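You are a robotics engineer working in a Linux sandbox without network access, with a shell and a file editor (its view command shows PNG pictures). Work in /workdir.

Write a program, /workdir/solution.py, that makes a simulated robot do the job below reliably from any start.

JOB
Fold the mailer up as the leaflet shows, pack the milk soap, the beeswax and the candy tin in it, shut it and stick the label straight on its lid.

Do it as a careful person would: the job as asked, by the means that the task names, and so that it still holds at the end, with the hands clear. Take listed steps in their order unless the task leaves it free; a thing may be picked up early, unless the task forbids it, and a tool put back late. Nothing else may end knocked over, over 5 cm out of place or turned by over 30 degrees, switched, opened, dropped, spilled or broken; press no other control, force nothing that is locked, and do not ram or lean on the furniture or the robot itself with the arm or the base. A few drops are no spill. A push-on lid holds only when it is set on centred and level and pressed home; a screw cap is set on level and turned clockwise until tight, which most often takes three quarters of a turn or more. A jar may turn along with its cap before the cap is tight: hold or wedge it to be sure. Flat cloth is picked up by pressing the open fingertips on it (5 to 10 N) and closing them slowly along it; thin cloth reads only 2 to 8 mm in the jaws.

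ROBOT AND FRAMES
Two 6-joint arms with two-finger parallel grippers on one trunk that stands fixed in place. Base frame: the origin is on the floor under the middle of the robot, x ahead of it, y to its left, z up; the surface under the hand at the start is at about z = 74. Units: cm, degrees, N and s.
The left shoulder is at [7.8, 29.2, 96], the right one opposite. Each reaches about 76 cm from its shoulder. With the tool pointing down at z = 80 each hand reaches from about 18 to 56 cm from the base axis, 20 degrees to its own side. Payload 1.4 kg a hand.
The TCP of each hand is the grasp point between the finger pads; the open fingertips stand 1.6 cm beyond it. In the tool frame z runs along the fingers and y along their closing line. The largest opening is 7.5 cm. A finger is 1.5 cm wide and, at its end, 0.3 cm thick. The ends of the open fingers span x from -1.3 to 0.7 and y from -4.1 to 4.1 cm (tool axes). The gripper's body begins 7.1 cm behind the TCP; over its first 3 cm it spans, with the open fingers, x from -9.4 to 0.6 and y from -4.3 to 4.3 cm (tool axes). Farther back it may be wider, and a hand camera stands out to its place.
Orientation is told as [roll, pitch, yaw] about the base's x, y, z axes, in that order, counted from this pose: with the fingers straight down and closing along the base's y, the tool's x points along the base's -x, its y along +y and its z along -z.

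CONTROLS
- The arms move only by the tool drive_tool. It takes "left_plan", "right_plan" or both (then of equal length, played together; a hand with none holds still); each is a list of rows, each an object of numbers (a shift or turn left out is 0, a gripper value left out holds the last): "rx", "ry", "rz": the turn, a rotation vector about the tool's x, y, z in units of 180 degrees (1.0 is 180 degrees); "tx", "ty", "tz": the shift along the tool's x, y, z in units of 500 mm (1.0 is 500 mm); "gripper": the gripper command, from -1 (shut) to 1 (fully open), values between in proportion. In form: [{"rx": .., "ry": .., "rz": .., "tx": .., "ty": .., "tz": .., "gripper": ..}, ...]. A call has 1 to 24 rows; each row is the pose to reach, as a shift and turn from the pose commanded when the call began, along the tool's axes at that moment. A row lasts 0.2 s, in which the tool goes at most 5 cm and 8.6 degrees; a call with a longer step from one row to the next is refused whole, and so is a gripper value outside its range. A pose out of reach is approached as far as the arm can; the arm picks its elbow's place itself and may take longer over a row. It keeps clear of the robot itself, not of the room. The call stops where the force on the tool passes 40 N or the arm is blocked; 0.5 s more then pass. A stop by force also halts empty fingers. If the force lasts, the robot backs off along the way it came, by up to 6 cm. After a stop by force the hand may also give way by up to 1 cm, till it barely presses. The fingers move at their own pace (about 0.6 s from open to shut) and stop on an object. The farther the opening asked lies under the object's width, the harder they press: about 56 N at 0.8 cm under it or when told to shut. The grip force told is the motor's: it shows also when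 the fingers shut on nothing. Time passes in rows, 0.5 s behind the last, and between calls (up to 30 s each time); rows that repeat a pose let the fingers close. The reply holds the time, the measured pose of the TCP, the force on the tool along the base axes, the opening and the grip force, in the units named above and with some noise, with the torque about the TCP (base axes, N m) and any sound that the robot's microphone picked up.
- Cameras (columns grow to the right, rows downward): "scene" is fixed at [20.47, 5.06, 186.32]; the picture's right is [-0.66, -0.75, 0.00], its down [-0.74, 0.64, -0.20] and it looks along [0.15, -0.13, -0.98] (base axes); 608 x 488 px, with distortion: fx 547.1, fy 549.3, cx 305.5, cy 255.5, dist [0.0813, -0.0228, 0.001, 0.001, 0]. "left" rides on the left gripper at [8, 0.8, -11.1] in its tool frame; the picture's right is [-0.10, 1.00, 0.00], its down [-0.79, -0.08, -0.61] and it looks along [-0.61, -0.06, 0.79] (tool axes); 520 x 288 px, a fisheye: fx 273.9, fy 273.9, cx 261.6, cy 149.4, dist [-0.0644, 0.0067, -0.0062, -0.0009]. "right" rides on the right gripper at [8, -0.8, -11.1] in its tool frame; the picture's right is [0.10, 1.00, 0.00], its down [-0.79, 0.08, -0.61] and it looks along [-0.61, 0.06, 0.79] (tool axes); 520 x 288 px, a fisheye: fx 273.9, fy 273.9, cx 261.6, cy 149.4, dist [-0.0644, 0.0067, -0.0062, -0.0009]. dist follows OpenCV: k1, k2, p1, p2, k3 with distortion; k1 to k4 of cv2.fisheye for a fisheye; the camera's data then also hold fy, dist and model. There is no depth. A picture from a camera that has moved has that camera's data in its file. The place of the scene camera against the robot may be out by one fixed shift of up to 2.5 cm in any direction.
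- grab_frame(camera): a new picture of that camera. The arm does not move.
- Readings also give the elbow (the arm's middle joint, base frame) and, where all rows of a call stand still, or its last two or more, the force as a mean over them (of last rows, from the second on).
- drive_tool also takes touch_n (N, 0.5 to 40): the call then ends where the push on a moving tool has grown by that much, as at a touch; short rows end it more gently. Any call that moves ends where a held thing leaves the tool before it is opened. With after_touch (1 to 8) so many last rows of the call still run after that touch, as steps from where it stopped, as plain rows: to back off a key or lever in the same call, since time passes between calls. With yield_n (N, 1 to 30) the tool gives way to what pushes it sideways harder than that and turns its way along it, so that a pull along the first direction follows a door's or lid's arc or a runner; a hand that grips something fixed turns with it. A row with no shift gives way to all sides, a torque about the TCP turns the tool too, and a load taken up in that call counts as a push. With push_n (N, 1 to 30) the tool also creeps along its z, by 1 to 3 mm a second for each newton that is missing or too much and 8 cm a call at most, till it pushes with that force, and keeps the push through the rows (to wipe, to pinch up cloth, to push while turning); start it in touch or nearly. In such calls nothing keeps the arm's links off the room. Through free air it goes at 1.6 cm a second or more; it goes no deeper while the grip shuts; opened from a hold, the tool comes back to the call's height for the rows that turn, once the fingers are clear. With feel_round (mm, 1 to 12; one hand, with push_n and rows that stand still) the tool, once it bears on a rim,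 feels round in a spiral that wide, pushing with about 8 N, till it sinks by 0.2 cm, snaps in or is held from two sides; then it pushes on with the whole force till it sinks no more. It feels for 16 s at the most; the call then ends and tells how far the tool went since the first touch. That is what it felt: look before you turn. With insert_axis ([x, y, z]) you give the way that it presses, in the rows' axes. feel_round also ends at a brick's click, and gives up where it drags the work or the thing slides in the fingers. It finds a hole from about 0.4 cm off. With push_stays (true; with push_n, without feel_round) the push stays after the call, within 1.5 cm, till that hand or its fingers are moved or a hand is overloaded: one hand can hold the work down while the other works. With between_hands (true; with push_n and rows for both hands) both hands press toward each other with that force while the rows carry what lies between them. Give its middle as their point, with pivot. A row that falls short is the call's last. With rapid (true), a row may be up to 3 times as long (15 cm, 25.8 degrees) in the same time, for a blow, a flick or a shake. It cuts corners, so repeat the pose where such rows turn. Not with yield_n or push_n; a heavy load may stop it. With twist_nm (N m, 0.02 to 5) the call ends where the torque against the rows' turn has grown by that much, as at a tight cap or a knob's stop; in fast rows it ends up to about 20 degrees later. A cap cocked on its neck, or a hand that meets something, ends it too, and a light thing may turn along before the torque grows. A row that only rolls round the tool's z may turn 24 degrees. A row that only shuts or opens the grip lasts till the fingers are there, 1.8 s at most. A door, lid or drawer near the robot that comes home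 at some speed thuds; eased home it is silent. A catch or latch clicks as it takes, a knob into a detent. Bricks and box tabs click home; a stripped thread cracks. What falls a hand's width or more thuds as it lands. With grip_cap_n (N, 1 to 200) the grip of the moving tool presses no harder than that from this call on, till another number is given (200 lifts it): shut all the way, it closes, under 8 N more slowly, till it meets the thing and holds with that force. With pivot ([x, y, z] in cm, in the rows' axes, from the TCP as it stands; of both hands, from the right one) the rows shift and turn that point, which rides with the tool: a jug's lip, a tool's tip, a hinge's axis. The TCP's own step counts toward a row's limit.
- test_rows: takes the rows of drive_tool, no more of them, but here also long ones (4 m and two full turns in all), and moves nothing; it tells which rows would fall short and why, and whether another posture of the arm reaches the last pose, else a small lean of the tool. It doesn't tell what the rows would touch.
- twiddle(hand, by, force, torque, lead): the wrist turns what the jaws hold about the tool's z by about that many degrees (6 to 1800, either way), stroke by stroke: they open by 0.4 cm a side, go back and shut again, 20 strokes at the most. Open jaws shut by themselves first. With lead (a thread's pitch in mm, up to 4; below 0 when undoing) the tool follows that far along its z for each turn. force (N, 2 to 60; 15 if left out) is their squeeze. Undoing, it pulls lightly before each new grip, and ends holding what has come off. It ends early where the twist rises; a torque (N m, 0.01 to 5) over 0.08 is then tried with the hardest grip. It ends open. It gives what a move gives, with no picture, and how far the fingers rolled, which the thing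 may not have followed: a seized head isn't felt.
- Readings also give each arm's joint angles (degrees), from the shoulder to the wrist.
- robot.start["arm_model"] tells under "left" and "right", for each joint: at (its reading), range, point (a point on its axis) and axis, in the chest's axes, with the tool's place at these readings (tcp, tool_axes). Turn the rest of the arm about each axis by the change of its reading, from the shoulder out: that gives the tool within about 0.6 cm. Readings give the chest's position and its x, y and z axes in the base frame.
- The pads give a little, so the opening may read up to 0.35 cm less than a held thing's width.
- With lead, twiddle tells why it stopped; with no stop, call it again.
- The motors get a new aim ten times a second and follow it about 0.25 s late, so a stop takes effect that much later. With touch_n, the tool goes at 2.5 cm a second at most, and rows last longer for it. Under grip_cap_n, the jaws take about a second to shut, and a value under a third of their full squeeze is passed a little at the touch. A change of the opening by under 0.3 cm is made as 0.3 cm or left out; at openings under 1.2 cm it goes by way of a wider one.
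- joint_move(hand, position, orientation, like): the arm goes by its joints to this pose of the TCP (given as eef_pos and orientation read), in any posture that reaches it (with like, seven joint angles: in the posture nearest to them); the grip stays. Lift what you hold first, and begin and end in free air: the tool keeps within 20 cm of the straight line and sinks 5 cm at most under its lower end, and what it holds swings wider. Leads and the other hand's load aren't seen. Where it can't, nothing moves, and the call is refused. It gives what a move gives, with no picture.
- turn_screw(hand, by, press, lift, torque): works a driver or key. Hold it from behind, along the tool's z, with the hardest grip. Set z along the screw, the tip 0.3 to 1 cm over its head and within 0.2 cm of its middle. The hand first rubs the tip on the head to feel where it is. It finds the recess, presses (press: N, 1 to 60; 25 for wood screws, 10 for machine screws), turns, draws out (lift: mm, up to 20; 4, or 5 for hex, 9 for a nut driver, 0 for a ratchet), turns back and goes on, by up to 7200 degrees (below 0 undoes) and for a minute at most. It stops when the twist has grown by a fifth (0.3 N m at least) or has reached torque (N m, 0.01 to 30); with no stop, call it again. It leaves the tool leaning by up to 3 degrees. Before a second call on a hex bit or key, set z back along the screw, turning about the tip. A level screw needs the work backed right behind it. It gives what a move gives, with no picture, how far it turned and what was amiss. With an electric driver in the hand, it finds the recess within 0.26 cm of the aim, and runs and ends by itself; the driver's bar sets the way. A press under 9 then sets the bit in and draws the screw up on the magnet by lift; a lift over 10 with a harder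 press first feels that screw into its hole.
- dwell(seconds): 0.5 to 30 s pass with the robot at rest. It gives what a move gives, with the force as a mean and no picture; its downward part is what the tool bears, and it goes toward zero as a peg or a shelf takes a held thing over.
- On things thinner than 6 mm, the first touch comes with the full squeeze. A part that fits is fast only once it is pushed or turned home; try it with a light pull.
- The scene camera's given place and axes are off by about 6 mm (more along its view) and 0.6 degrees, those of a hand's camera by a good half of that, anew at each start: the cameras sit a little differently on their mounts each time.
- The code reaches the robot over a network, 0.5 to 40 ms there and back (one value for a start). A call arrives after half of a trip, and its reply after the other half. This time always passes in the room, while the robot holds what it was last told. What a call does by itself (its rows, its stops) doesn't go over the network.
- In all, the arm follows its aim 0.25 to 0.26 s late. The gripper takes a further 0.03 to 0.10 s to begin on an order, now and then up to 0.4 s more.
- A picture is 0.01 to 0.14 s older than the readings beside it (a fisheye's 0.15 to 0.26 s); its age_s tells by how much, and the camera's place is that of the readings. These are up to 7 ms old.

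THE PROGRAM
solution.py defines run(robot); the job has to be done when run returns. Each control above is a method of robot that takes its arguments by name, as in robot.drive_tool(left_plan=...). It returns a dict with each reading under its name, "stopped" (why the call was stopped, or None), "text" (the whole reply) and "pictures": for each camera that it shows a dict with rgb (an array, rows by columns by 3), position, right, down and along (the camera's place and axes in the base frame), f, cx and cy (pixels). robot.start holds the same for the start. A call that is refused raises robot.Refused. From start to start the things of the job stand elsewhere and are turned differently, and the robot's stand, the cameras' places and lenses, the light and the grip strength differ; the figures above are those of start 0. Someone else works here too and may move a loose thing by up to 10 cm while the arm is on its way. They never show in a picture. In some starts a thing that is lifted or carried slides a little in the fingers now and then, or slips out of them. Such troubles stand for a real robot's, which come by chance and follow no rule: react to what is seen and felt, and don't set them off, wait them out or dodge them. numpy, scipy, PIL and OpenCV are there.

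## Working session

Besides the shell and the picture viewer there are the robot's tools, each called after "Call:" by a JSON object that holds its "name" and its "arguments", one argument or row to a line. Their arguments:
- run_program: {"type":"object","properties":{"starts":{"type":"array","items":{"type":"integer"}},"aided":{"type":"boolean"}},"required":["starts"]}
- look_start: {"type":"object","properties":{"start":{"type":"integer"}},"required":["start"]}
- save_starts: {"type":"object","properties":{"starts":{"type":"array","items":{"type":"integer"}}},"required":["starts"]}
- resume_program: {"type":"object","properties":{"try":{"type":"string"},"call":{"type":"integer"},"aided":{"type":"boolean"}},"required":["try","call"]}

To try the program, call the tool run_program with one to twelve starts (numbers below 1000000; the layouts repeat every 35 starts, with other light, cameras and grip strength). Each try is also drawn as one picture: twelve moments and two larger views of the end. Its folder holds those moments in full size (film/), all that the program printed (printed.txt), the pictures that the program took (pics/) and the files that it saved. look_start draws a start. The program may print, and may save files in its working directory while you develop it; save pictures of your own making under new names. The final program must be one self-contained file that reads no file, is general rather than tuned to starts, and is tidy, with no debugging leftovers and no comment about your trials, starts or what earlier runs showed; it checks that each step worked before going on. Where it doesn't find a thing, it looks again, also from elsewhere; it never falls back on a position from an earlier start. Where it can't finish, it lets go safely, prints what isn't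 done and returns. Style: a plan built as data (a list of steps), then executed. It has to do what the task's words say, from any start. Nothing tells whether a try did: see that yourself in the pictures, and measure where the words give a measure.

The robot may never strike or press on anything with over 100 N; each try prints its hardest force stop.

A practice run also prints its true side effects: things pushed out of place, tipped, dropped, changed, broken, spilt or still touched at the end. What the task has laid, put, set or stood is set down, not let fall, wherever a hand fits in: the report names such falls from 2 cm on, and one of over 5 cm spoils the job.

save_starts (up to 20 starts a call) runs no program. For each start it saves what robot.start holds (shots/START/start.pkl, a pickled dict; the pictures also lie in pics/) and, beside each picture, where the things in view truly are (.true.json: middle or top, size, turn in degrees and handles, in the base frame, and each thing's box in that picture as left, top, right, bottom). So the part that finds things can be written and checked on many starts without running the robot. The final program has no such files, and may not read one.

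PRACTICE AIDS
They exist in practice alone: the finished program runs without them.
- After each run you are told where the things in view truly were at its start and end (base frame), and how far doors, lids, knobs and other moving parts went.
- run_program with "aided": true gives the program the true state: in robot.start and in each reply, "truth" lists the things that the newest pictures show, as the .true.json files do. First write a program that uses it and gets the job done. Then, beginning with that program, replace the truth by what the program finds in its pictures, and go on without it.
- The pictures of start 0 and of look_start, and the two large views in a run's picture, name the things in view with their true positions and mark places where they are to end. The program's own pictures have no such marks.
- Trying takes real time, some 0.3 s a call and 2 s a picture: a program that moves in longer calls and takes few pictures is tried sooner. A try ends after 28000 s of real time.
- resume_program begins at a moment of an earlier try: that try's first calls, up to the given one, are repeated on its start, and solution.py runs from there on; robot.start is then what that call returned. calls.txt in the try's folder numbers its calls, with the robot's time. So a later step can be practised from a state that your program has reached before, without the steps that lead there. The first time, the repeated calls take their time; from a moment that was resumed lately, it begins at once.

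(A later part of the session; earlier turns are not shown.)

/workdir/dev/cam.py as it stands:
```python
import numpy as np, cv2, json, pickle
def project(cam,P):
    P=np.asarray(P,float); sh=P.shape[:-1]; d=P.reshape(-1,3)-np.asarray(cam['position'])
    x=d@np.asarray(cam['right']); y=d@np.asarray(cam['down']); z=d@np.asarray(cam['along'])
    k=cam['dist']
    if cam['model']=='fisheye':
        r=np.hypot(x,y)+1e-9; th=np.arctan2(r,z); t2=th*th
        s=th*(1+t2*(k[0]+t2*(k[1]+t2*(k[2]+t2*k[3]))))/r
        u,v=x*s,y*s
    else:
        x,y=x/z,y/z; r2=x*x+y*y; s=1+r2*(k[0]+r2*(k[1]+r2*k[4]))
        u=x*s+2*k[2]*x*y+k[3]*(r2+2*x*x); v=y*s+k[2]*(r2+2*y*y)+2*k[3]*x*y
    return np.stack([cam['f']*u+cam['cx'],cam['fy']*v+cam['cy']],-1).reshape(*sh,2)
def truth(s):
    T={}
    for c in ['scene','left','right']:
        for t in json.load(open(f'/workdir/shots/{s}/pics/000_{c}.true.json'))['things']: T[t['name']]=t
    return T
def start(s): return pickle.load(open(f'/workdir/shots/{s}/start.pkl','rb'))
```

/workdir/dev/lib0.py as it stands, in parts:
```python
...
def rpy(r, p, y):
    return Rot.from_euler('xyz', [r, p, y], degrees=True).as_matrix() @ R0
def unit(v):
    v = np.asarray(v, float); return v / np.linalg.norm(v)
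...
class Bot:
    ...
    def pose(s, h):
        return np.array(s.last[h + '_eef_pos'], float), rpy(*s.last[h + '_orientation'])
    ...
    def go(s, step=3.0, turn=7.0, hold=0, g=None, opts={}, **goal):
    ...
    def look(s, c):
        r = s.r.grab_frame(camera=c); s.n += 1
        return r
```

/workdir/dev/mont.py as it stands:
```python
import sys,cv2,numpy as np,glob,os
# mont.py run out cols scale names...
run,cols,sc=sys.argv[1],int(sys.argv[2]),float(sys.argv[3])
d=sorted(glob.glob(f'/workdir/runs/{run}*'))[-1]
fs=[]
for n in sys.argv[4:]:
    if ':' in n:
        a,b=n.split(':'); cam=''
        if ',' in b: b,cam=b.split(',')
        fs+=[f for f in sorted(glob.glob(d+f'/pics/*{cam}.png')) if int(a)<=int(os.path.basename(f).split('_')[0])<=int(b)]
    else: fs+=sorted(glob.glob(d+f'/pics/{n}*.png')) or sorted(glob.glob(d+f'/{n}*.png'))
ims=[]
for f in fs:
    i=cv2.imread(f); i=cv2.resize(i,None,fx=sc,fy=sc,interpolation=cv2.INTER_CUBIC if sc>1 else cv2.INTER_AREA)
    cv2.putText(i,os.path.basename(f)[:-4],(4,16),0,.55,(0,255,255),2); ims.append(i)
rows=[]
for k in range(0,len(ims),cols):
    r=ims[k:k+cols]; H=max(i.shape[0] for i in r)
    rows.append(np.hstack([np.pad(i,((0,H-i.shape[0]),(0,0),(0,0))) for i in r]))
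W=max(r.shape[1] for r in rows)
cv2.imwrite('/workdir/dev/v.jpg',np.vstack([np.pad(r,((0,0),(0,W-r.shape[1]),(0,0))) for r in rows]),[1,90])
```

View /workdir/dev/v.jpg

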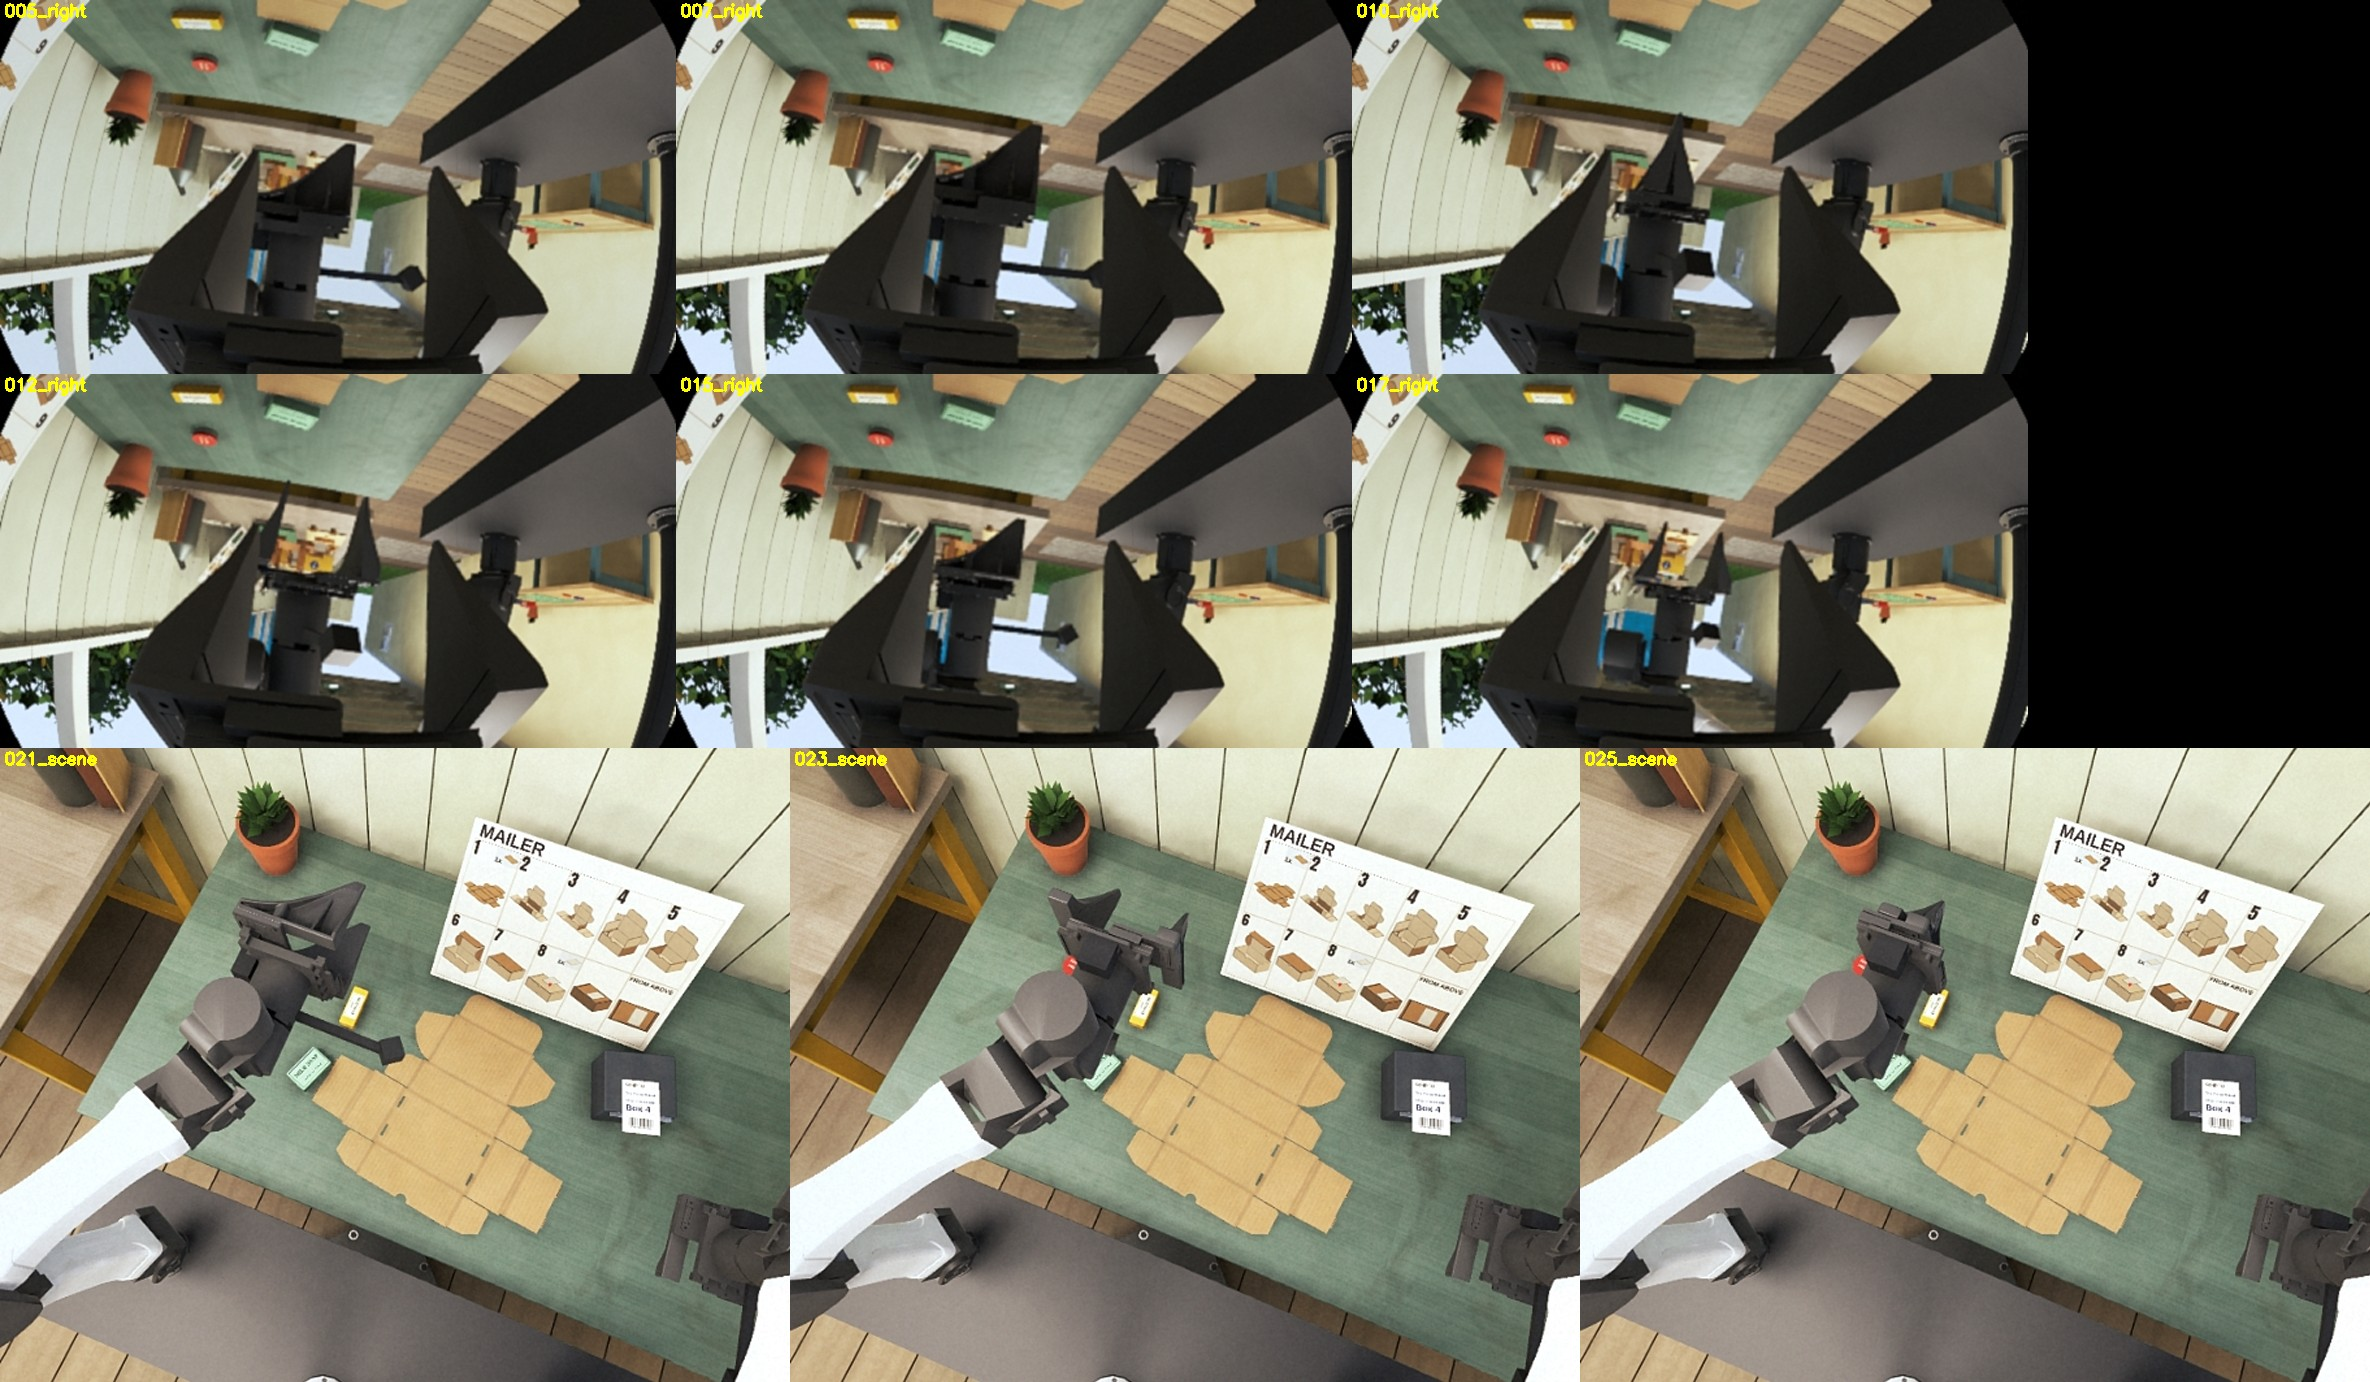

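```bash
cd /workdir/dev; cat > prof.py <<'E'
from cam import *
from lib0 import rpy
import glob
log=pickle.load(open(glob.glob('../runs/005*/log.pkl')[0],'rb'))
out=[]
for i,plane,off in [(1,'xz',0),(6,'xz',None),(2,'yz',0.3),(3,'yz',0.3)]:
    n,L,cam=log[i]; p=np.array(L['left_eef_pos']); R=rpy(*L['left_orientation'])
    if off is None: off=3.9*np.sign(R[2,1])
    Z,A=np.meshgrid(np.arange(-16,4,0.03),np.arange(-11,7,0.03) if plane=='xz' else np.arange(-8,8,0.03),indexing='ij')
    P=np.stack([A,A*0+off,Z] if plane=='xz' else [A*0+off,A,Z],-1)@R.T+p
    uv=project(cam,P).astype(np.float32)
    o=cv2.remap(cam['rgb'][...,::-1],uv[...,0],uv[...,1],cv2.INTER_CUBIC)
    o=(255*(o/255)**0.55).astype(np.uint8)
    for z in range(-16,4,2):
        for a in range(-10,8,2):
            q=(int((a-A[0,0])/.03),int((z+16)/.03)); cv2.circle(o,q,2 if (a,z)!=(0,0) else 5,(0,0,255),-1)
    out.append(o)
cv2.imwrite('v.jpg',np.hstack(out))
E
python3 prof.py
```

```text
(no output)
```

View /workdir/dev/v.jpg

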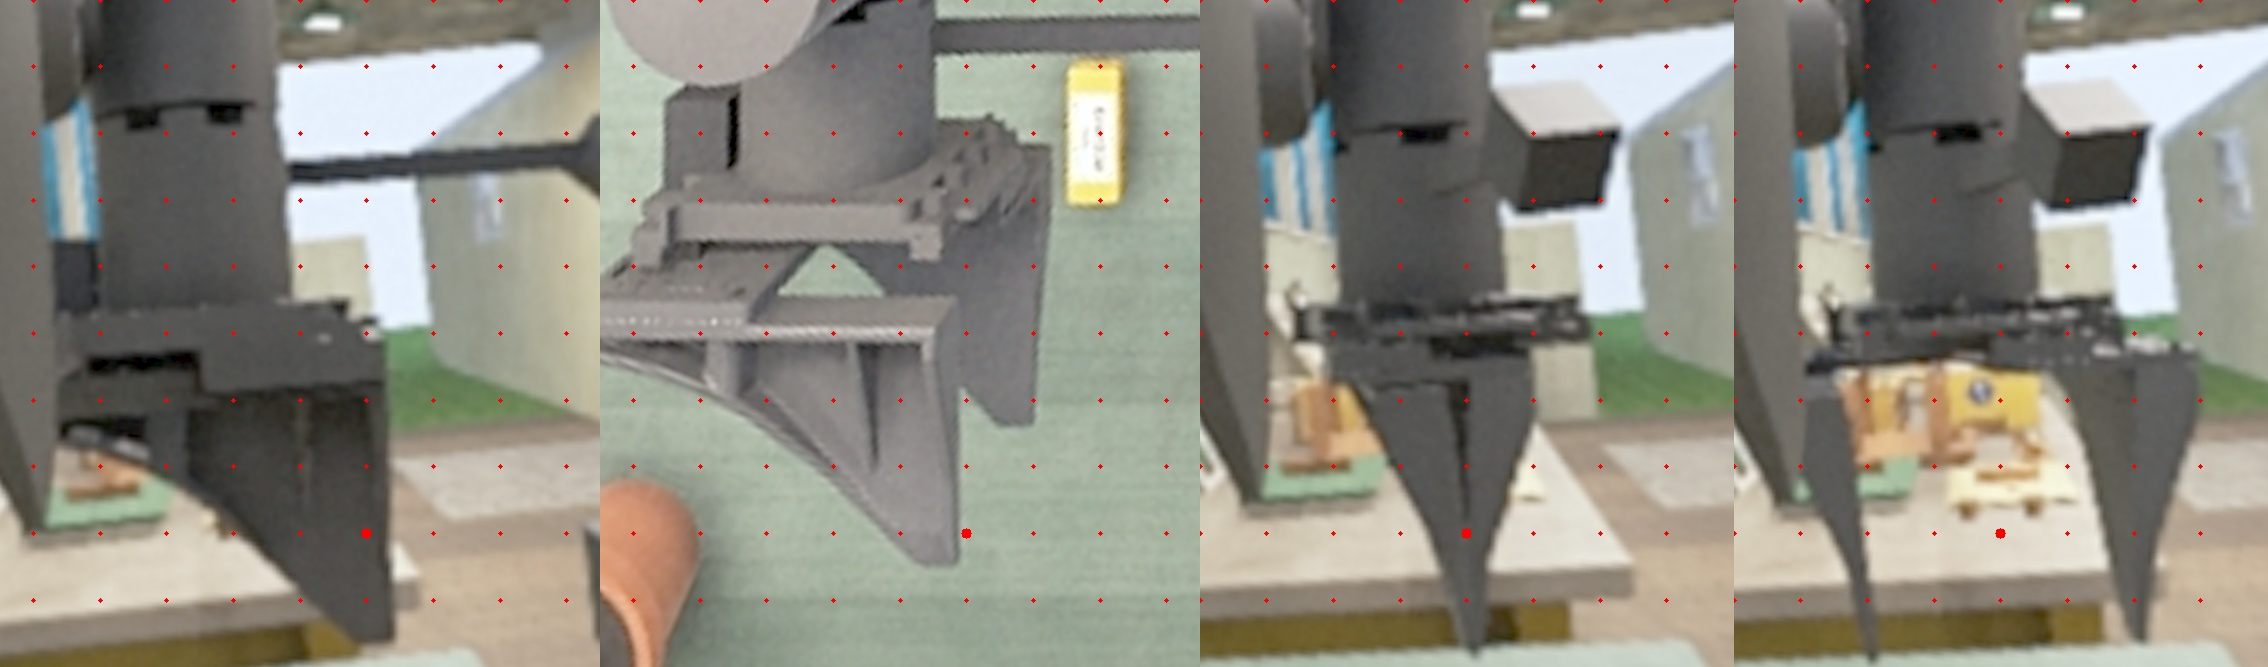

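```bash
cd /workdir/dev
cat > kin.py <<'E'
class Arm:
    def __init__(s, m):
        idx = [0, 1, 3, 4, 5, 6]; s.idx = idx
        s.at = np.array(m['at'])[idx]; s.lim = np.array(m['range'])[idx]
        s.pt = np.array(m['point'])[idx] + [0, 0, 96.0]; s.ax = np.array(m['axis'])[idx]
        s.ax /= np.linalg.norm(s.ax, axis=1)[:, None]
        s.p = np.array(m['tcp']) + [0, 0, 96.0]; s.R = Rot.from_matrix(np.array(m['tool_axes']).T).as_matrix()
        s.K = [np.cross(np.eye(3), a) for a in s.ax]
    def fk(s, q):
        R = np.eye(3); t = np.zeros(3); pts = []; axs = []
        for a, K, c, d in zip(s.ax, s.K, s.pt, np.radians(np.asarray(q) - s.at)):
            pts.append(R @ c + t); axs.append(R @ a)
            Q = np.eye(3) + np.sin(d) * K + (1 - np.cos(d)) * K @ K
            t = t + R @ (c - Q @ c); R = R @ Q
        return R @ s.p + t, R @ s.R, np.array(pts), np.array(axs)
    def ik(s, p, R, q=None):
        q = np.array(s.at if q is None else q, float)
        for _ in range(60):
            p1, R1, pts, axs = s.fk(q)
            e = np.r_[p - p1, 15 * Rot.from_matrix(R @ R1.T).as_rotvec()]
            if np.linalg.norm(e) < 0.005: break
            J = np.r_[np.cross(axs, p1 - pts).T, 15 * axs.T]
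            d = np.degrees(np.linalg.solve(J.T @ J + 0.5 * np.eye(6), J.T @ e))
            q = np.clip(q + d * min(1, 25 / np.abs(d).max()), s.lim[:, 0], s.lim[:, 1])
        return q, np.linalg.norm(e)
    def margin(s, q):
        return min((q - s.lim[:, 0]).min(), (s.lim[:, 1] - q).min())
E
cat > chk.py <<'E'
exec(open('lib0.py').read()); exec(open('kin.py').read())
from cam import *
import glob
st=start(28)
log=pickle.load(open(glob.glob('../runs/005*/log.pkl')[0],'rb'))
for h in ['left','right']:
    A=Arm(st['arm_model'][h])
    for n,L,cam in log:
        q=np.array(L[h+'_joint angles'])[A.idx]; p,R,_,_=A.fk(q)
        print(p-L[h+'_eef_pos'],np.degrees(Rot.from_matrix(R@rpy(*L[h+'_orientation']).T).as_rotvec()))
    p,R,pts,axs=A.fk([0,0,90,0,90,0]); print(p,R,pts,axs,sep='\n')
E
python3 chk.py
```

```text
[-0.01  0.01 -0.03] [ 0.08  0.02 -0.09]
[ 0.01  0.01 -0.01] [ 0.02 -0.03  0.01]
[-0.03 -0.02 -0.  ] [-0.02  0.07  0.01]
[-0.03  0.04 -0.02] [0.09 0.02 0.  ]
[ 0.01 -0.03  0.  ] [ 0.   -0.02  0.01]
[0.03 0.04 0.02] [ 0.01 -0.08  0.11]
[-0.02 -0.04  0.02] [ 0.01 -0.03 -0.09]
[ 0.   -0.02 -0.02] [-0.01 -0.    0.01]
[ 0.   -0.01 -0.03] [0.07 0.07 0.11]
[ 56.53  30.   124.  ]
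[[ 0. -0.  1.]
 [-0.  1.  0.]
 [-1. -0.  0.]]
[[  6.    30.    91.91]
 [  8.    30.    96.  ]
 [  8.    30.   122.4 ]
 [ 32.5   30.   128.4 ]
 [ 39.9   30.   132.35]
 [ 43.43  30.   128.39]]
[[ 0.  0. -1.]
 [-0.  1.  0.]
 [-0.  1.  0.]
 [-0.  1. -0.]
 [-0. -0.  1.]
 [-1. -0. -0.]]
[-0.01  0.01 -0.01] [-0.01  0.02  0.09]
[ 0.03 -0.04 -0.01] [-0.01  0.02 -0.01]
[ 0.03 -0.03 -0.  ] [-0.01  0.02 -0.01]
[ 0.04 -0.03 -0.  ] [-0.01  0.02 -0.01]
[ 0.04 -0.02 -0.  ] [-0.01  0.02 -0.01]
[ 0.   -0.04 -0.05] [-0.05  0.11 -0.01]
[-0.03  0.03  0.01] [0.09 0.03 0.  ]
[-0.    0.03  0.03] [ 0.07 -0.07  0.  ]
[-0.01  0.03  0.02] [0.07 0.03 0.1 ]
[ 56.54 -30.   123.99]
[[-0. -0.  1.]
 [-0.  1.  0.]
 [-1. -0. -0.]]
[[  6.   -30.    91.91]
 [  8.   -30.    96.  ]
 [  8.   -30.   122.4 ]
 [ 32.5  -29.99 128.4 ]
 [ 39.91 -30.   132.35]
 [ 43.43 -30.   128.4 ]]
[[ 0.  0.  1.]
 [ 0.  1.  0.]
 [ 0.  1.  0.]
 [ 0.  1. -0.]
 [-0.  0. -1.]
 [ 1.  0. -0.]]
```

```bash
cd /workdir; cat > dev/e3.py <<'E'
def run(robot):
    b=Bot(robot); log=[]
    arms={h:Arm(robot.start['arm_model'][h]) for h in ('left','right')}
    m=[t for t in robot.start['truth'] if t['name']=='mailer'][0]; c=np.array(m['centre'])
    def snap(cn):
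        r=b.look(cn); log.append((cn,{k:v for k,v in b.last.items() if k not in('pictures','truth')},r['pictures'][cn]))
    park={'left':([25,48,98],rpy(0,0,0)),'right':([25,-48,98],rpy(0,0,0))}
    b.go(step=4.5,turn=8,**park); snap('scene')
    rng=np.random.default_rng(int(c[0]*10))
    for h,sg in (('left',1),('right',-1)):
        A=arms[h]; snap(h)
        b.go(step=4.5,turn=8,g=-1,**{h:([c[0],c[1]+sg*8,92],rpy(0,0,0))})
        n=0
        while n<16:
            p=c+[rng.uniform(-8,12),sg*rng.uniform(-8,18),rng.uniform(6,18)]
            az=rng.uniform(0,6.283); tl=rng.uniform(0,50)
            R=Rot.from_rotvec(np.radians(tl)*np.array([np.cos(az),np.sin(az),0])).as_matrix()@rpy(0,0,rng.uniform(-150,150))
            cp=p+R@[8,0,-11.1]; al=R@unit([-0.3,0,0.95])
            hit=cp+al*(74-cp[2])/al[2]
            if al[2]>-0.6 or np.linalg.norm(hit-c-[4,0,0])>9 or cp[2]<82 or cp[0]<22: continue
            p0,Ra=b.cmd[h]; w=Rot.from_matrix(Ra.T@R).as_rotvec()
            if np.linalg.norm(w)>1.4: continue
            q=np.array(b.last[h+'_joint angles'])[A.idx]; ok=True
            for f in np.linspace(0.1,1,10):
                q,e=A.ik(p0+(p-p0)*f,Ra@Rot.from_rotvec(w*f).as_matrix(),q)
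                if e>0.05 or A.margin(q)<6: ok=False;break
            if not ok: continue
            r=b.go(step=4.5,turn=8,hold=1,**{h:(p,R)}); n+=1
            if np.linalg.norm(b.pose(h)[0]-p)>1.5: print(r['text'][:300]); b.cmd[h]=b.pose(h)
            snap(h)
        p=b.cmd[h][0]
        b.go(step=4.5,turn=8,**{h:([p[0],p[1],94],rpy(0,0,0))})
        b.go(step=4.5,turn=8,**{h:park[h]})
    pickle.dump((m,robot.start['arm_model'],log),open('log.pkl','wb'))
E
cat dev/lib0.py dev/kin.py dev/e3.py > solution.py
```

```text
(no output)
```

Call:
{"name": "run_program", "arguments": {
  "starts": [28,27,2],
  "aided": true
}}

```text
start 28: the program ran to its end; ended at 79 s after 74 calls; force stops 0; side effects: none; picture: runs/006_start28/film.png
truly, at the start (base frame, cm): mailer middle [38.9, -1.3, 74.1], turned -99.0 degrees; milk soap middle [42.3, 24.6, 75.0], turned -20.0 degrees; mailer inside top [39.3, -1.3, 74.3], turned -99.0 degrees; beeswax middle [56.7, 21.8, 74.8], turned -180.0 degrees; candy tin middle [59.3, 37.0, 74.9], turned -98.0 degrees; label middle [55.8, -31.3, 81.5], turned -74.0 degrees; mailer right inner wall middle [35.9, -20.8, 74.1], turned to 0.0 degrees (shut 90.0, open 0.0); mailer right wall top middle [36.5, -17.3, 74.1], turned to 0.0 degrees (shut 90.0, open 0.0); mailer right outer wall middle [37.0, -13.7, 74.1], turned to -0.0 degrees (shut 90.0, open 0.0); label feeder middle [59.4, -30.2, 77.7], turned -74.0 degrees; mailer right front ear middle [28.5, -11.3, 74.1], turned to -0.0 degrees (shut 90.0, open 0.0); mailer right back ear middle [45.8, -14.0, 74.1], turned to 0.0 degrees (shut 90.0, open 0.0)
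truly, at the end (base frame, cm): mailer middle [38.9, -1.3, 74.1], turned -99.0 degrees; milk soap middle [42.3, 24.6, 75.0], turned -20.0 degrees; mailer inside top [39.3, -1.3, 74.3], turned -99.0 degrees; beeswax middle [56.7, 21.8, 74.8], turned -180.0 degrees; candy tin middle [59.3, 37.0, 74.9], turned -98.0 degrees; label middle [55.8, -31.3, 81.5], turned -74.0 degrees; mailer front wall middle [30.1, 0.1, 74.1], turned to 0.0 degrees (shut 90.0, open 0.0); mailer left front ear middle [32.0, 11.4, 74.1], turned to -0.0 degrees (shut 90.0, open 0.0); mailer right front ear middle [28.5, -11.3, 74.1], turned to -0.0 degrees (shut 90.0, open 0.0); mailer left outer wall middle [40.8, 11.2, 74.1], turned to -0.0 degrees (shut 90.0, open 0.0); mailer back wall middle [47.7, -2.6, 74.1], turned to -0.0 degrees (shut 90.0, open 0.0); mailer right outer wall middle [37.0, -13.7, 74.1], turned to -0.0 degrees (shut 90.0, open 0.0); mailer left wall top middle [41.3, 14.7, 74.1], turned to 0.0 degrees (shut 90.0, open 0.0); mailer right wall top middle [36.5, -17.3, 74.1], turned to 0.0 degrees (shut 90.0, open 0.0); mailer left back ear middle [49.3, 8.8, 74.1], turned to 0.0 degrees (shut 90.0, open 0.0); mailer right back ear middle [45.8, -14.0, 74.1], turned to 0.0 degrees (shut 90.0, open 0.0)
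truly, parts that move: mailer right inner wall turns from 90 (shut) to 0 (open) degrees: 0 at the start, 0 to 0 on the way, 0 at the end; mailer right wall top turns from 90 (shut) to 0 (open) degrees: 0 at the start, 0 to 0 on the way, 0 at the end; mailer right outer wall turns from 90 (shut) to 0 (open) degrees: -0 at the start, -0 to -0 on the way, -0 at the end; mailer right front ear turns from 90 (shut) to 0 (open) degrees: -0 at the start, -0 to -0 on the way, -0 at the end; mailer right back ear turns from 90 (shut) to 0 (open) degrees: 0 at the start, 0 to 0 on the way, 0 at the end; mailer left inner wall turns from 90 (shut) to 0 (open) degrees: 0 at the start, 0 to 0 on the way, 0 at the end; mailer left wall top turns from 90 (shut) to 0 (open) degrees: 0 at the start, 0 to 0 on the way, 0 at the end; mailer left front ear turns from 90 (shut) to 0 (open) degrees: -0 at the start, -0 to -0 on the way, -0 at the end

start 27: the program ran to its end; ended at 81 s after 74 calls; force stops 0; side effects: none; picture: runs/006_start27/film.png
truly, at the start (base frame, cm): mailer middle [36.0, 7.4, 74.1], turned -62.0 degrees; milk soap middle [39.5, 27.3, 75.0], turned 176.0 degrees; mailer inside top [36.4, 7.6, 74.3], turned -62.0 degrees; beeswax middle [64.3, 35.1, 74.8], turned 8.0 degrees; candy tin middle [40.9, 44.1, 74.9], turned 145.0 degrees; label middle [43.6, -36.4, 81.5], turned -56.0 degrees; mailer left wall top middle [28.3, 21.6, 74.1], turned to 0.0 degrees (shut 90.0, open 0.0); mailer left inner wall middle [26.7, 24.8, 74.1], turned to 0.0 degrees (shut 90.0, open 0.0); mailer left outer wall middle [30.0, 18.5, 74.1], turned to -0.0 degrees (shut 90.0, open 0.0); mailer left back ear middle [38.3, 21.7, 74.1], turned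 to 0.0 degrees (shut 90.0, open 0.0); label feeder middle [46.8, -34.3, 77.7], turned -56.0 degrees; mailer left front ear middle [22.8, 13.4, 74.1], turned to -0.0 degrees (shut 90.0, open 0.0); mailer left lid wing middle [46.5, 25.1, 74.1], turned to 0.0 degrees (shut 90.0, open 0.0); mailer back wall middle [43.9, 11.6, 74.1], turned to -0.0 degrees (shut 90.0, open 0.0); mailer front wall middle [28.2, 3.2, 74.1], turned to 0.0 degrees (shut 90.0, open 0.0); mailer lid middle [51.5, 15.8, 74.1], turned to -0.0 degrees (shut 90.0, open 0.0)
truly, at the end (base frame, cm): mailer middle [36.0, 7.4, 74.1], turned -62.0 degrees; milk soap middle [39.5, 27.3, 75.0], turned 176.0 degrees; mailer inside top [36.4, 7.6, 74.3], turned -62.0 degrees; beeswax middle [64.3, 35.1, 74.8], turned 8.0 degrees; candy tin middle [40.9, 44.1, 74.9], turned 145.0 degrees; label middle [43.6, -36.4, 81.5], turned -56.0 degrees; label feeder middle [46.8, -34.3, 77.7], turned -56.0 degrees; mailer left inner wall middle [26.7, 24.8, 74.1], turned to 0.0 degrees (shut 90.0, open 0.0); mailer left wall top middle [28.3, 21.6, 74.1], turned to 0.0 degrees (shut 90.0, open 0.0); mailer left back ear middle [38.3, 21.7, 74.1], turned to 0.0 degrees (shut 90.0, open 0.0); mailer left outer wall middle [30.0, 18.5, 74.1], turned to -0.0 degrees (shut 90.0, open 0.0); mailer left lid wing middle [46.5, 25.1, 74.1], turned to 0.0 degrees (shut 90.0, open 0.0); mailer left front ear middle [22.8, 13.4, 74.1], turned to -0.0 degrees (shut 90.0, open 0.0)
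truly, parts that move: mailer left wall top turns from 90 (shut) to 0 (open) degrees: 0 at the start, 0 to 0 on the way, 0 at the end; mailer left inner wall turns from 90 (shut) to 0 (open) degrees: 0 at the start, 0 to 0 on the way, 0 at the end; mailer left outer wall turns from 90 (shut) to 0 (open) degrees: -0 at the start, -0 to -0 on the way, -0 at the end; mailer left back ear turns from 90 (shut) to 0 (open) degrees: 0 at the start, 0 to 0 on the way, 0 at the end; mailer left front ear turns from 90 (shut) to 0 (open) degrees: -0 at the start, -0 to -0 on the way, -0 at the end; mailer left lid wing turns from 90 (shut) to 0 (open) degrees: 0 at the start, 0 to 0 on the way, 0 at the end; mailer back wall turns from 90 (shut) to 0 (open) degrees: -0 at the start, -0 to -0 on the way, -0 at the end; mailer front wall turns from 90 (shut) to 0 (open) degrees: 0 at the start, 0 to 0 on the way, 0 at the end

start 2: the program ran to its end; ended at 77 s after 74 calls; force stops 0; side effects: none; picture: runs/006_start2/film.png
truly, at the start (base frame, cm): mailer middle [38.2, 9.4, 74.1], turned -90.0 degrees; milk soap middle [57.4, 47.5, 75.0], turned 2.0 degrees; mailer inside top [38.6, 9.4, 74.3], turned -90.0 degrees; beeswax middle [51.8, 34.0, 74.8], turned -124.0 degrees; candy tin middle [60.3, 29.4, 74.9], turned -157.0 degrees; label middle [59.2, -28.2, 81.5], turned -94.0 degrees; mailer right front ear middle [29.4, -2.0, 74.1], turned to -0.0 degrees (shut 90.0, open 0.0); mailer front wall middle [29.4, 9.5, 74.1], turned to 0.0 degrees (shut 90.0, open 0.0); mailer right outer wall middle [38.1, -3.2, 74.1], turned to -0.0 degrees (shut 90.0, open 0.0); mailer right wall top middle [38.1, -6.7, 74.1], turned to 0.0 degrees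 (shut 90.0, open 0.0); mailer right inner wall middle [38.1, -10.3, 74.1], turned to 0.0 degrees (shut 90.0, open 0.0); mailer left front ear middle [29.5, 21.0, 74.1], turned to -0.0 degrees (shut 90.0, open 0.0); mailer right back ear middle [46.9, -2.1, 74.1], turned to 0.0 degrees (shut 90.0, open 0.0); mailer left inner wall middle [38.4, 29.2, 74.1], turned to 0.0 degrees (shut 90.0, open 0.0); mailer left wall top middle [38.3, 25.6, 74.1], turned to 0.0 degrees (shut 90.0, open 0.0); mailer left outer wall middle [38.3, 22.0, 74.1], turned to -0.0 degrees (shut 90.0, open 0.0)
truly, at the end (base frame, cm): mailer middle [38.2, 9.4, 74.1], turned -90.0 degrees; milk soap middle [57.4, 47.5, 75.0], turned 2.0 degrees; mailer inside top [38.6, 9.4, 74.3], turned -90.0 degrees; beeswax middle [51.8, 34.0, 74.8], turned -124.0 degrees; candy tin middle [60.3, 29.4, 74.9], turned -157.0 degrees; label middle [59.2, -28.2, 81.5], turned -94.0 degrees; mailer right inner wall middle [38.1, -10.3, 74.1], turned to 0.0 degrees (shut 90.0, open 0.0); mailer right front ear middle [29.4, -2.0, 74.1], turned to -0.0 degrees (shut 90.0, open 0.0); mailer right wall top middle [38.1, -6.7, 74.1], turned to 0.0 degrees (shut 90.0, open 0.0); mailer right outer wall middle [38.1, -3.2, 74.1], turned to -0.0 degrees (shut 90.0, open 0.0); mailer left inner wall middle [38.4, 29.2, 74.1], turned to 0.0 degrees (shut 90.0, open 0.0); mailer left wall top middle [38.3, 25.6, 74.1], turned to 0.0 degrees (shut 90.0, open 0.0); mailer right back ear middle [46.9, -2.1, 74.1], turned to 0.0 degrees (shut 90.0, open 0.0); mailer left front ear middle [29.5, 21.0, 74.1], turned to -0.0 degrees (shut 90.0, open 0.0); mailer front wall middle [29.4, 9.5, 74.1], turned to 0.0 degrees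 (shut 90.0, open 0.0); mailer left outer wall middle [38.3, 22.0, 74.1], turned to -0.0 degrees (shut 90.0, open 0.0)
truly, parts that move: mailer right front ear turns from 90 (shut) to 0 (open) degrees: -0 at the start, -0 to -0 on the way, -0 at the end; mailer front wall turns from 90 (shut) to 0 (open) degrees: 0 at the start, 0 to 0 on the way, 0 at the end; mailer right outer wall turns from 90 (shut) to 0 (open) degrees: -0 at the start, -0 to -0 on the way, -0 at the end; mailer right wall top turns from 90 (shut) to 0 (open) degrees: 0 at the start, 0 to 0 on the way, 0 at the end; mailer right inner wall turns from 90 (shut) to 0 (open) degrees: 0 at the start, 0 to 0 on the way, 0 at the end; mailer left front ear turns from 90 (shut) to 0 (open) degrees: -0 at the start, -0 to -0 on the way, -0 at the end; mailer right back ear turns from 90 (shut) to 0 (open) degrees: 0 at the start, 0 to 0 on the way, 0 at the end; mailer left inner wall turns from 90 (shut) to 0 (open) degrees: 0 at the start, 0 to 0 on the way, 0 at the end
```

```bash
ls /workdir/runs
```

```text
003_start27
004_start28
005_start28
006_start2
006_start27
006_start28
```

```bash
cd /workdir/dev; cat > flat.py <<'E'
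exec(open('lib0.py').read()); exec(open('kin.py').read())
from cam import *
from scipy.ndimage import map_coordinates, gaussian_filter1d
from scipy.optimize import least_squares
HALF=[(29.0,0),(29.0,5.8),(28.85,6.55),(28.45,7.2),(27.8,7.6),(27.0,7.75),(23.15,7.75),(23.15,8.2),(22.4,8.2),(20.5,13.85),(17.2,13.85),(15.6,13.0),(14.2,11.75),(13.0,10.1),(12.45,8.4),(12.1,8.4),(12.1,9.1),(11.8,9.1),(11.8,11.9),(10.45,14.3),(6.3,14.3),(5.95,13.95),(5.75,14.0),(5.75,15.85),(5.35,15.85),(5.15,22.8),(4.15,22.8),(4.1,23.05),(1.9,23.05),(1.85,22.8),(-1.85,22.8),(-1.9,23.05),(-4.1,23.05),(-4.15,22.8),(-5.15,22.8),(-5.35,15.85),(-5.75,15.85),(-5.75,14.0),(-5.95,13.95),(-6.3,14.3),(-10.45,14.3),(-11.8,11.9),(-11.8,9.1),(-12.1,9.1),(-12.1,1.1)]
OUT=np.array(HALF+[(x,-y) for x,y in HALF[:0:-1]])
def samples(OUT):
    P=[];N=[];I=[]
    for i,(a,b) in enumerate(zip(OUT,np.roll(OUT,-1,0))):
        L=np.linalg.norm(b-a)
        if L<0.9 or (a[0]==b[0]==-12.1 and a[1]*b[1]<0): continue
        n=max(1,int((L-0.4)/0.5)); t=(0.2+(np.arange(n)+.5)/n*(L-0.4))/L
        d=(b-a)/L
        for f in t: P.append([*(a+(b-a)*f),0]); N.append([d[1],-d[0],0]); I.append(i)
    return np.array(P),np.array(N),np.array(I)
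SP,SN,SI=samples(OUT)
def moved(cam,x):
    Q=Rot.from_rotvec(x[3:6]).as_matrix(); c=dict(cam)
    c['position']=cam['position']+x[:3]
    for k in('right','down','along'): c[k]=Q@cam[k]
    return c
def fitcam(cam,c,R,radii=(30,20,12,6,4,3,3)):
    im=cam['rgb'].astype(np.float32); f=cv2.GaussianBlur(im[...,0]-im[...,1],(0,0),0.7); lum=im.max(2)
    P=SP@R.T+c; N=SN@R.T; x=np.zeros(6)
    for rad in radii:
        C=moved(cam,x); side=((C['position']-P)*N).sum(1)>0
        Q=P+np.where(side,-0.14,0.14)[:,None]*[0,0,1]
        uv=project(C,Q); T=np.cross([0,0,1],N); t=project(C,Q+0.05*T)-uv; t/=np.linalg.norm(t,axis=1)[:,None]
        n=np.c_[t[:,1],-t[:,0]]; n*=np.sign(((project(C,Q+0.05*N)-uv)*n).sum(1))[:,None]
        s=np.arange(-rad-3,rad+3.01,0.5); g=uv[:,None]+n[:,None]*s[None,:,None]
        v=map_coordinates(f,[g[...,1],g[...,0]],order=1,cval=np.nan); l=map_coordinates(lum,[g[...,1],g[...,0]],order=1)
        d=np.nan_to_num(v[:,4:-8]-v[:,8:-4]); ok=(v[:,:-12]>8)&(v[:,12:]<-8)&(l[:,12:]>45); s=s[6:-6]
        k=np.argmax(d*ok*(1-0.3*np.abs(s)/rad),1); i=np.arange(len(k)); good=ok[i,k]&(k>0)&(k<len(s)-1)&(d[i,k]>12)&((Q-C['position'])@C['along']>0)
        k=np.clip(k,1,len(s)-2); a,b_,c_=d[i,k-1],d[i,k],d[i,k+1]
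        off=s[k]+np.clip(0.25*(a-c_)/(a-2*b_+c_-1e-6),-.5,.5)
        tg=(uv+n*off[:,None])[good]; Qg=Q[good]; ng=n[good]
        res=lambda x:np.r_[((project(moved(cam,x),Qg)-tg)*ng).sum(1),x[:3]/1.0*rad/6,x[3:]/0.06*rad/6]
        r=least_squares(res,x,loss='cauchy',f_scale=max(0.4,rad/5)); x=r.x
    e=r.fun[:-6]
    return x,good,e,tg,uv
def mframe(m):
    return np.r_[m['centre'][:2],74.14],Rot.from_euler('z',m['yaw']+90,degrees=True).as_matrix()
if __name__=='__main__':
  for s in (28,27,2):
    m,am,log=pickle.load(open(f'../runs/006_start{s}/log.pkl','rb')); c,R=mframe(m); out=[]; ims=[]
    for h,L,cam in log[1:]:
        x,good,e,tg,uv=fitcam(cam,c,R)
        p=np.array(L[h+'_eef_pos']); Q=Rot.from_rotvec(x[3:]).as_matrix(); dp=cam['position']+x[:3]+Q@(p-cam['position'])-p
        if s==28: print(h,np.array(L[h+'_joint angles'])[[0,1,3,4,5,6]],good.sum(),(np.abs(e)<1).sum(),np.median(np.abs(e)).round(2),'dcam',x[:3],'dtcp',dp,'rot',np.degrees(x[3:]))
        out.append((h,L,cam,x,(np.abs(e)<1).sum()))
    pickle.dump((m,am,out),open(f'cal{s}.pkl','wb'))
E
python3 flat.py
```

```text
left [-37.3   5.5  98.9  75.5  90.1 -37.3] 176 173 0.12 dcam [ 0.5   0.33 -0.7 ] dtcp [ 0.72  0.58 -0.55] rot [ 1.01 -1.13  0.35]
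left [ 18.2  32.4 117.    7.4  61.5  87.9] 68 65 0.19 dcam [ 0.01 -0.15 -0.29] dtcp [ 0.25 -0.13 -0.15] rot [ 0.06 -1.18 -0.  ]
left [43.4 67.7 38.  73.5 89.5 61.9] 145 138 0.33 dcam [ 0.03 -0.48 -0.54] dtcp [ 0.32 -0.46 -0.32] rot [-0.28 -1.6   0.53]
left [ 44.1  60.4  45.9  71.8 108.   66. ] 128 121 0.31 dcam [ 0.21 -0.48 -0.49] dtcp [ 0.37 -0.44 -0.26] rot [-0.3  -1.41  0.48]
left [25.9 49.2 65.1 68.7 81.3 35.9] 112 112 0.24 dcam [ 0.04 -0.53 -0.7 ] dtcp [ 0.37 -0.44 -0.51] rot [ 0.35 -1.6   0.17]
left [26.  49.7 63.2 72.7 75.4 79.2] 100 97 0.2 dcam [ 0.19 -0.08 -0.58] dtcp [ 0.49 -0.04 -0.49] rot [ 0.12 -1.43  0.23]
left [ 54.4  45.3  63.7  72.2 114.5  67.5] 148 144 0.2 dcam [ 0.06 -0.6  -0.61] dtcp [ 0.22 -0.56 -0.34] rot [-0.52 -1.54  0.53]
left [ 49.6  28.8 107.3  19.3 110.5 106.1] 98 86 0.3 dcam [ 0.07 -0.17  0.13] dtcp [ 0.18 -0.26  0.2 ] rot [-0.73 -0.84  0.04]
left [25.1 65.1 39.3 73.8 90.  58.4] 90 84 0.17 dcam [ 0.21 -0.4  -0.5 ] dtcp [ 0.54 -0.4  -0.27] rot [-0.16 -1.8   0.22]
left [ 26.8  16.3 130.4   0.3  78.8  52.3] 102 96 0.18 dcam [ 0.22 -0.42  0.16] dtcp [ 0.35 -0.26  0.34] rot [ 0.06 -0.91  0.75]
left [34.2 54.9 45.9 77.3 92.5 50.2] 119 117 0.25 dcam [ 0.25 -0.34 -0.44] dtcp [ 0.46 -0.31 -0.26] rot [-0.2  -1.21  0.43]
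left [ 4.5 59.7 65.2 68.8 45.1 48.3] 89 84 0.19 dcam [ 0.01 -0.44 -0.59] dtcp [ 0.25 -0.29 -0.59] rot [ 0.74 -1.19 -0.42]
left [32.5 27.4 85.8 62.3 80.3 35.3] 155 150 0.23 dcam [ 0.05 -0.67 -0.47] dtcp [ 0.38 -0.59 -0.25] rot [ 0.05 -1.57  0.57]
left [ 38.5  46.2  75.7  48.   63.5 -29.4] 100 100 0.17 dcam [-0.65 -0.71 -0.11] dtcp [-0.27 -0.64 -0.2 ] rot [ 0.51 -1.65  0.9 ]
left [ 50.3  28.7  93.4  34.5 104.7  18.2] 136 134 0.16 dcam [-0.3  -0.84 -0.35] dtcp [-0.08 -0.75 -0.04] rot [-0.38 -1.43  0.67]
left [39.5 30.4 85.7 55.  88.8 58.6] 129 126 0.22 dcam [-0.02 -0.57 -0.43] dtcp [ 0.23 -0.51 -0.19] rot [ 0.14 -1.45  0.2 ]
left [25.  42.4 94.7 41.2 60.6 82.8] 79 73 0.24 dcam [ 0.01 -0.35 -0.41] dtcp [ 0.22 -0.25 -0.37] rot [ 0.44 -0.89 -0.18]
right [-37.5   5.1  99.2  75.8  90.4 -37.4] 192 188 0.15 dcam [-1.65 -0.97 -0.96] dtcp [-0.82 -1.05 -0.32] rot [-2.25 -4.56  2.35]
right [31.2 53.2 45.8 75.9 92.2 19.9] 138 134 0.22 dcam [-0.99 -0.24 -0.29] dtcp [-0.42  0.49  0.45] rot [ 2.46 -3.89  1.94]
right [23.2 53.8 65.2 67.2 60.7  6.3] 129 122 0.29 dcam [-1.24 -0.45 -1.09] dtcp [-0.57  0.21 -0.25] rot [ 2.81 -5.36  1.93]
right [ 52.   32.3  91.8  36.6 120.2  29.8] 133 131 0.19 dcam [-1.09  0.27 -0.12] dtcp [-1.02  0.83  0.39] rot [ 1.8  -1.92  1.87]
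right [ 39.9  51.3  54.2  79.2 106.4  19.3] 150 150 0.32 dcam [-1.2   0.05 -0.61] dtcp [-0.79  0.87 -0.18] rot [ 2.82 -2.48  2.03]
right [24.1 42.2 90.6 47.8 67.8 42.5] 155 153 0.3 dcam [-1.75 -0.52 -0.64] dtcp [-0.85  0.27  0.03] rot [ 2.62 -4.92  2.33]
right [ 23.   22.3 118.1  17.2  91.8  79.1] 119 114 0.25 dcam [-1.79 -0.07  0.18] dtcp [-0.94  0.51  0.78] rot [ 1.14 -4.25  2.47]
right [  6.1  34.   98.6  40.7  63.6 103.2] 125 122 0.2 dcam [-2.76  0.14  0.61] dtcp [-1.24  0.44  0.73] rot [ 0.95 -6.08  2.51]
right [22.3 42.5 86.7 38.7 88.7 52.8] 115 114 0.23 dcam [-1.57 -0.46 -0.2 ] dtcp [-0.81  0.23  0.43] rot [ 1.79 -4.11  2.33]
right [ 46.9  25.1  97.6  39.  108.7  29.6] 141 137 0.25 dcam [-1.07  0.17 -0.19] dtcp [-0.9   0.82  0.44] rot [ 2.12 -2.53  2.01]
right [ 45.4  27.3  92.6  52.5 104.4 -44.7] 112 107 0.17 dcam [-0.52  0.4  -0.16] dtcp [-0.36  1.06  0.32] rot [ 2.84 -2.52  2.58]
right [ 58.9  32.1 113.7  16.  126.8 -93.3] 160 156 0.32 dcam [-1.09  0.61  0.63] dtcp [-0.83  1.2   0.79] rot [ 2.28 -1.55  1.91]
right [ 54.3  37.7  89.8  45.9 105.8 -78.4] 127 125 0.2 dcam [-0.87  1.05  0.24] dtcp [-0.6   1.59  0.4 ] rot [ 2.93 -2.26  2.63]
right [  36.3    4.1  131.6    7.2   86.3 -103.8] 141 141 0.22 dcam [-1.11  0.76  1.58] dtcp [-0.65  1.01  1.77] rot [ 1.79 -4.81  2.3 ]
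right [ 51.1  35.2 104.8  13.9 111.4 -83.9] 93 89 0.2 dcam [-0.93  0.63  0.75] dtcp [-0.63  1.12  1.08] rot [ 2.2  -2.85  2.28]
right [ 37.   31.3 109.1   9.2  92.  -69.2] 77 75 0.1 dcam [-0.55  0.56  0.71] dtcp [-0.36  0.91  1.19] rot [ 1.91 -4.15  2.26]
right [ 58.1  56.   66.8  76.2 108.7 -70.6] 122 117 0.27 dcam [-0.61  0.78 -0.54] dtcp [-0.43  1.51 -0.58] rot [ 3.82 -0.85  1.74]
```

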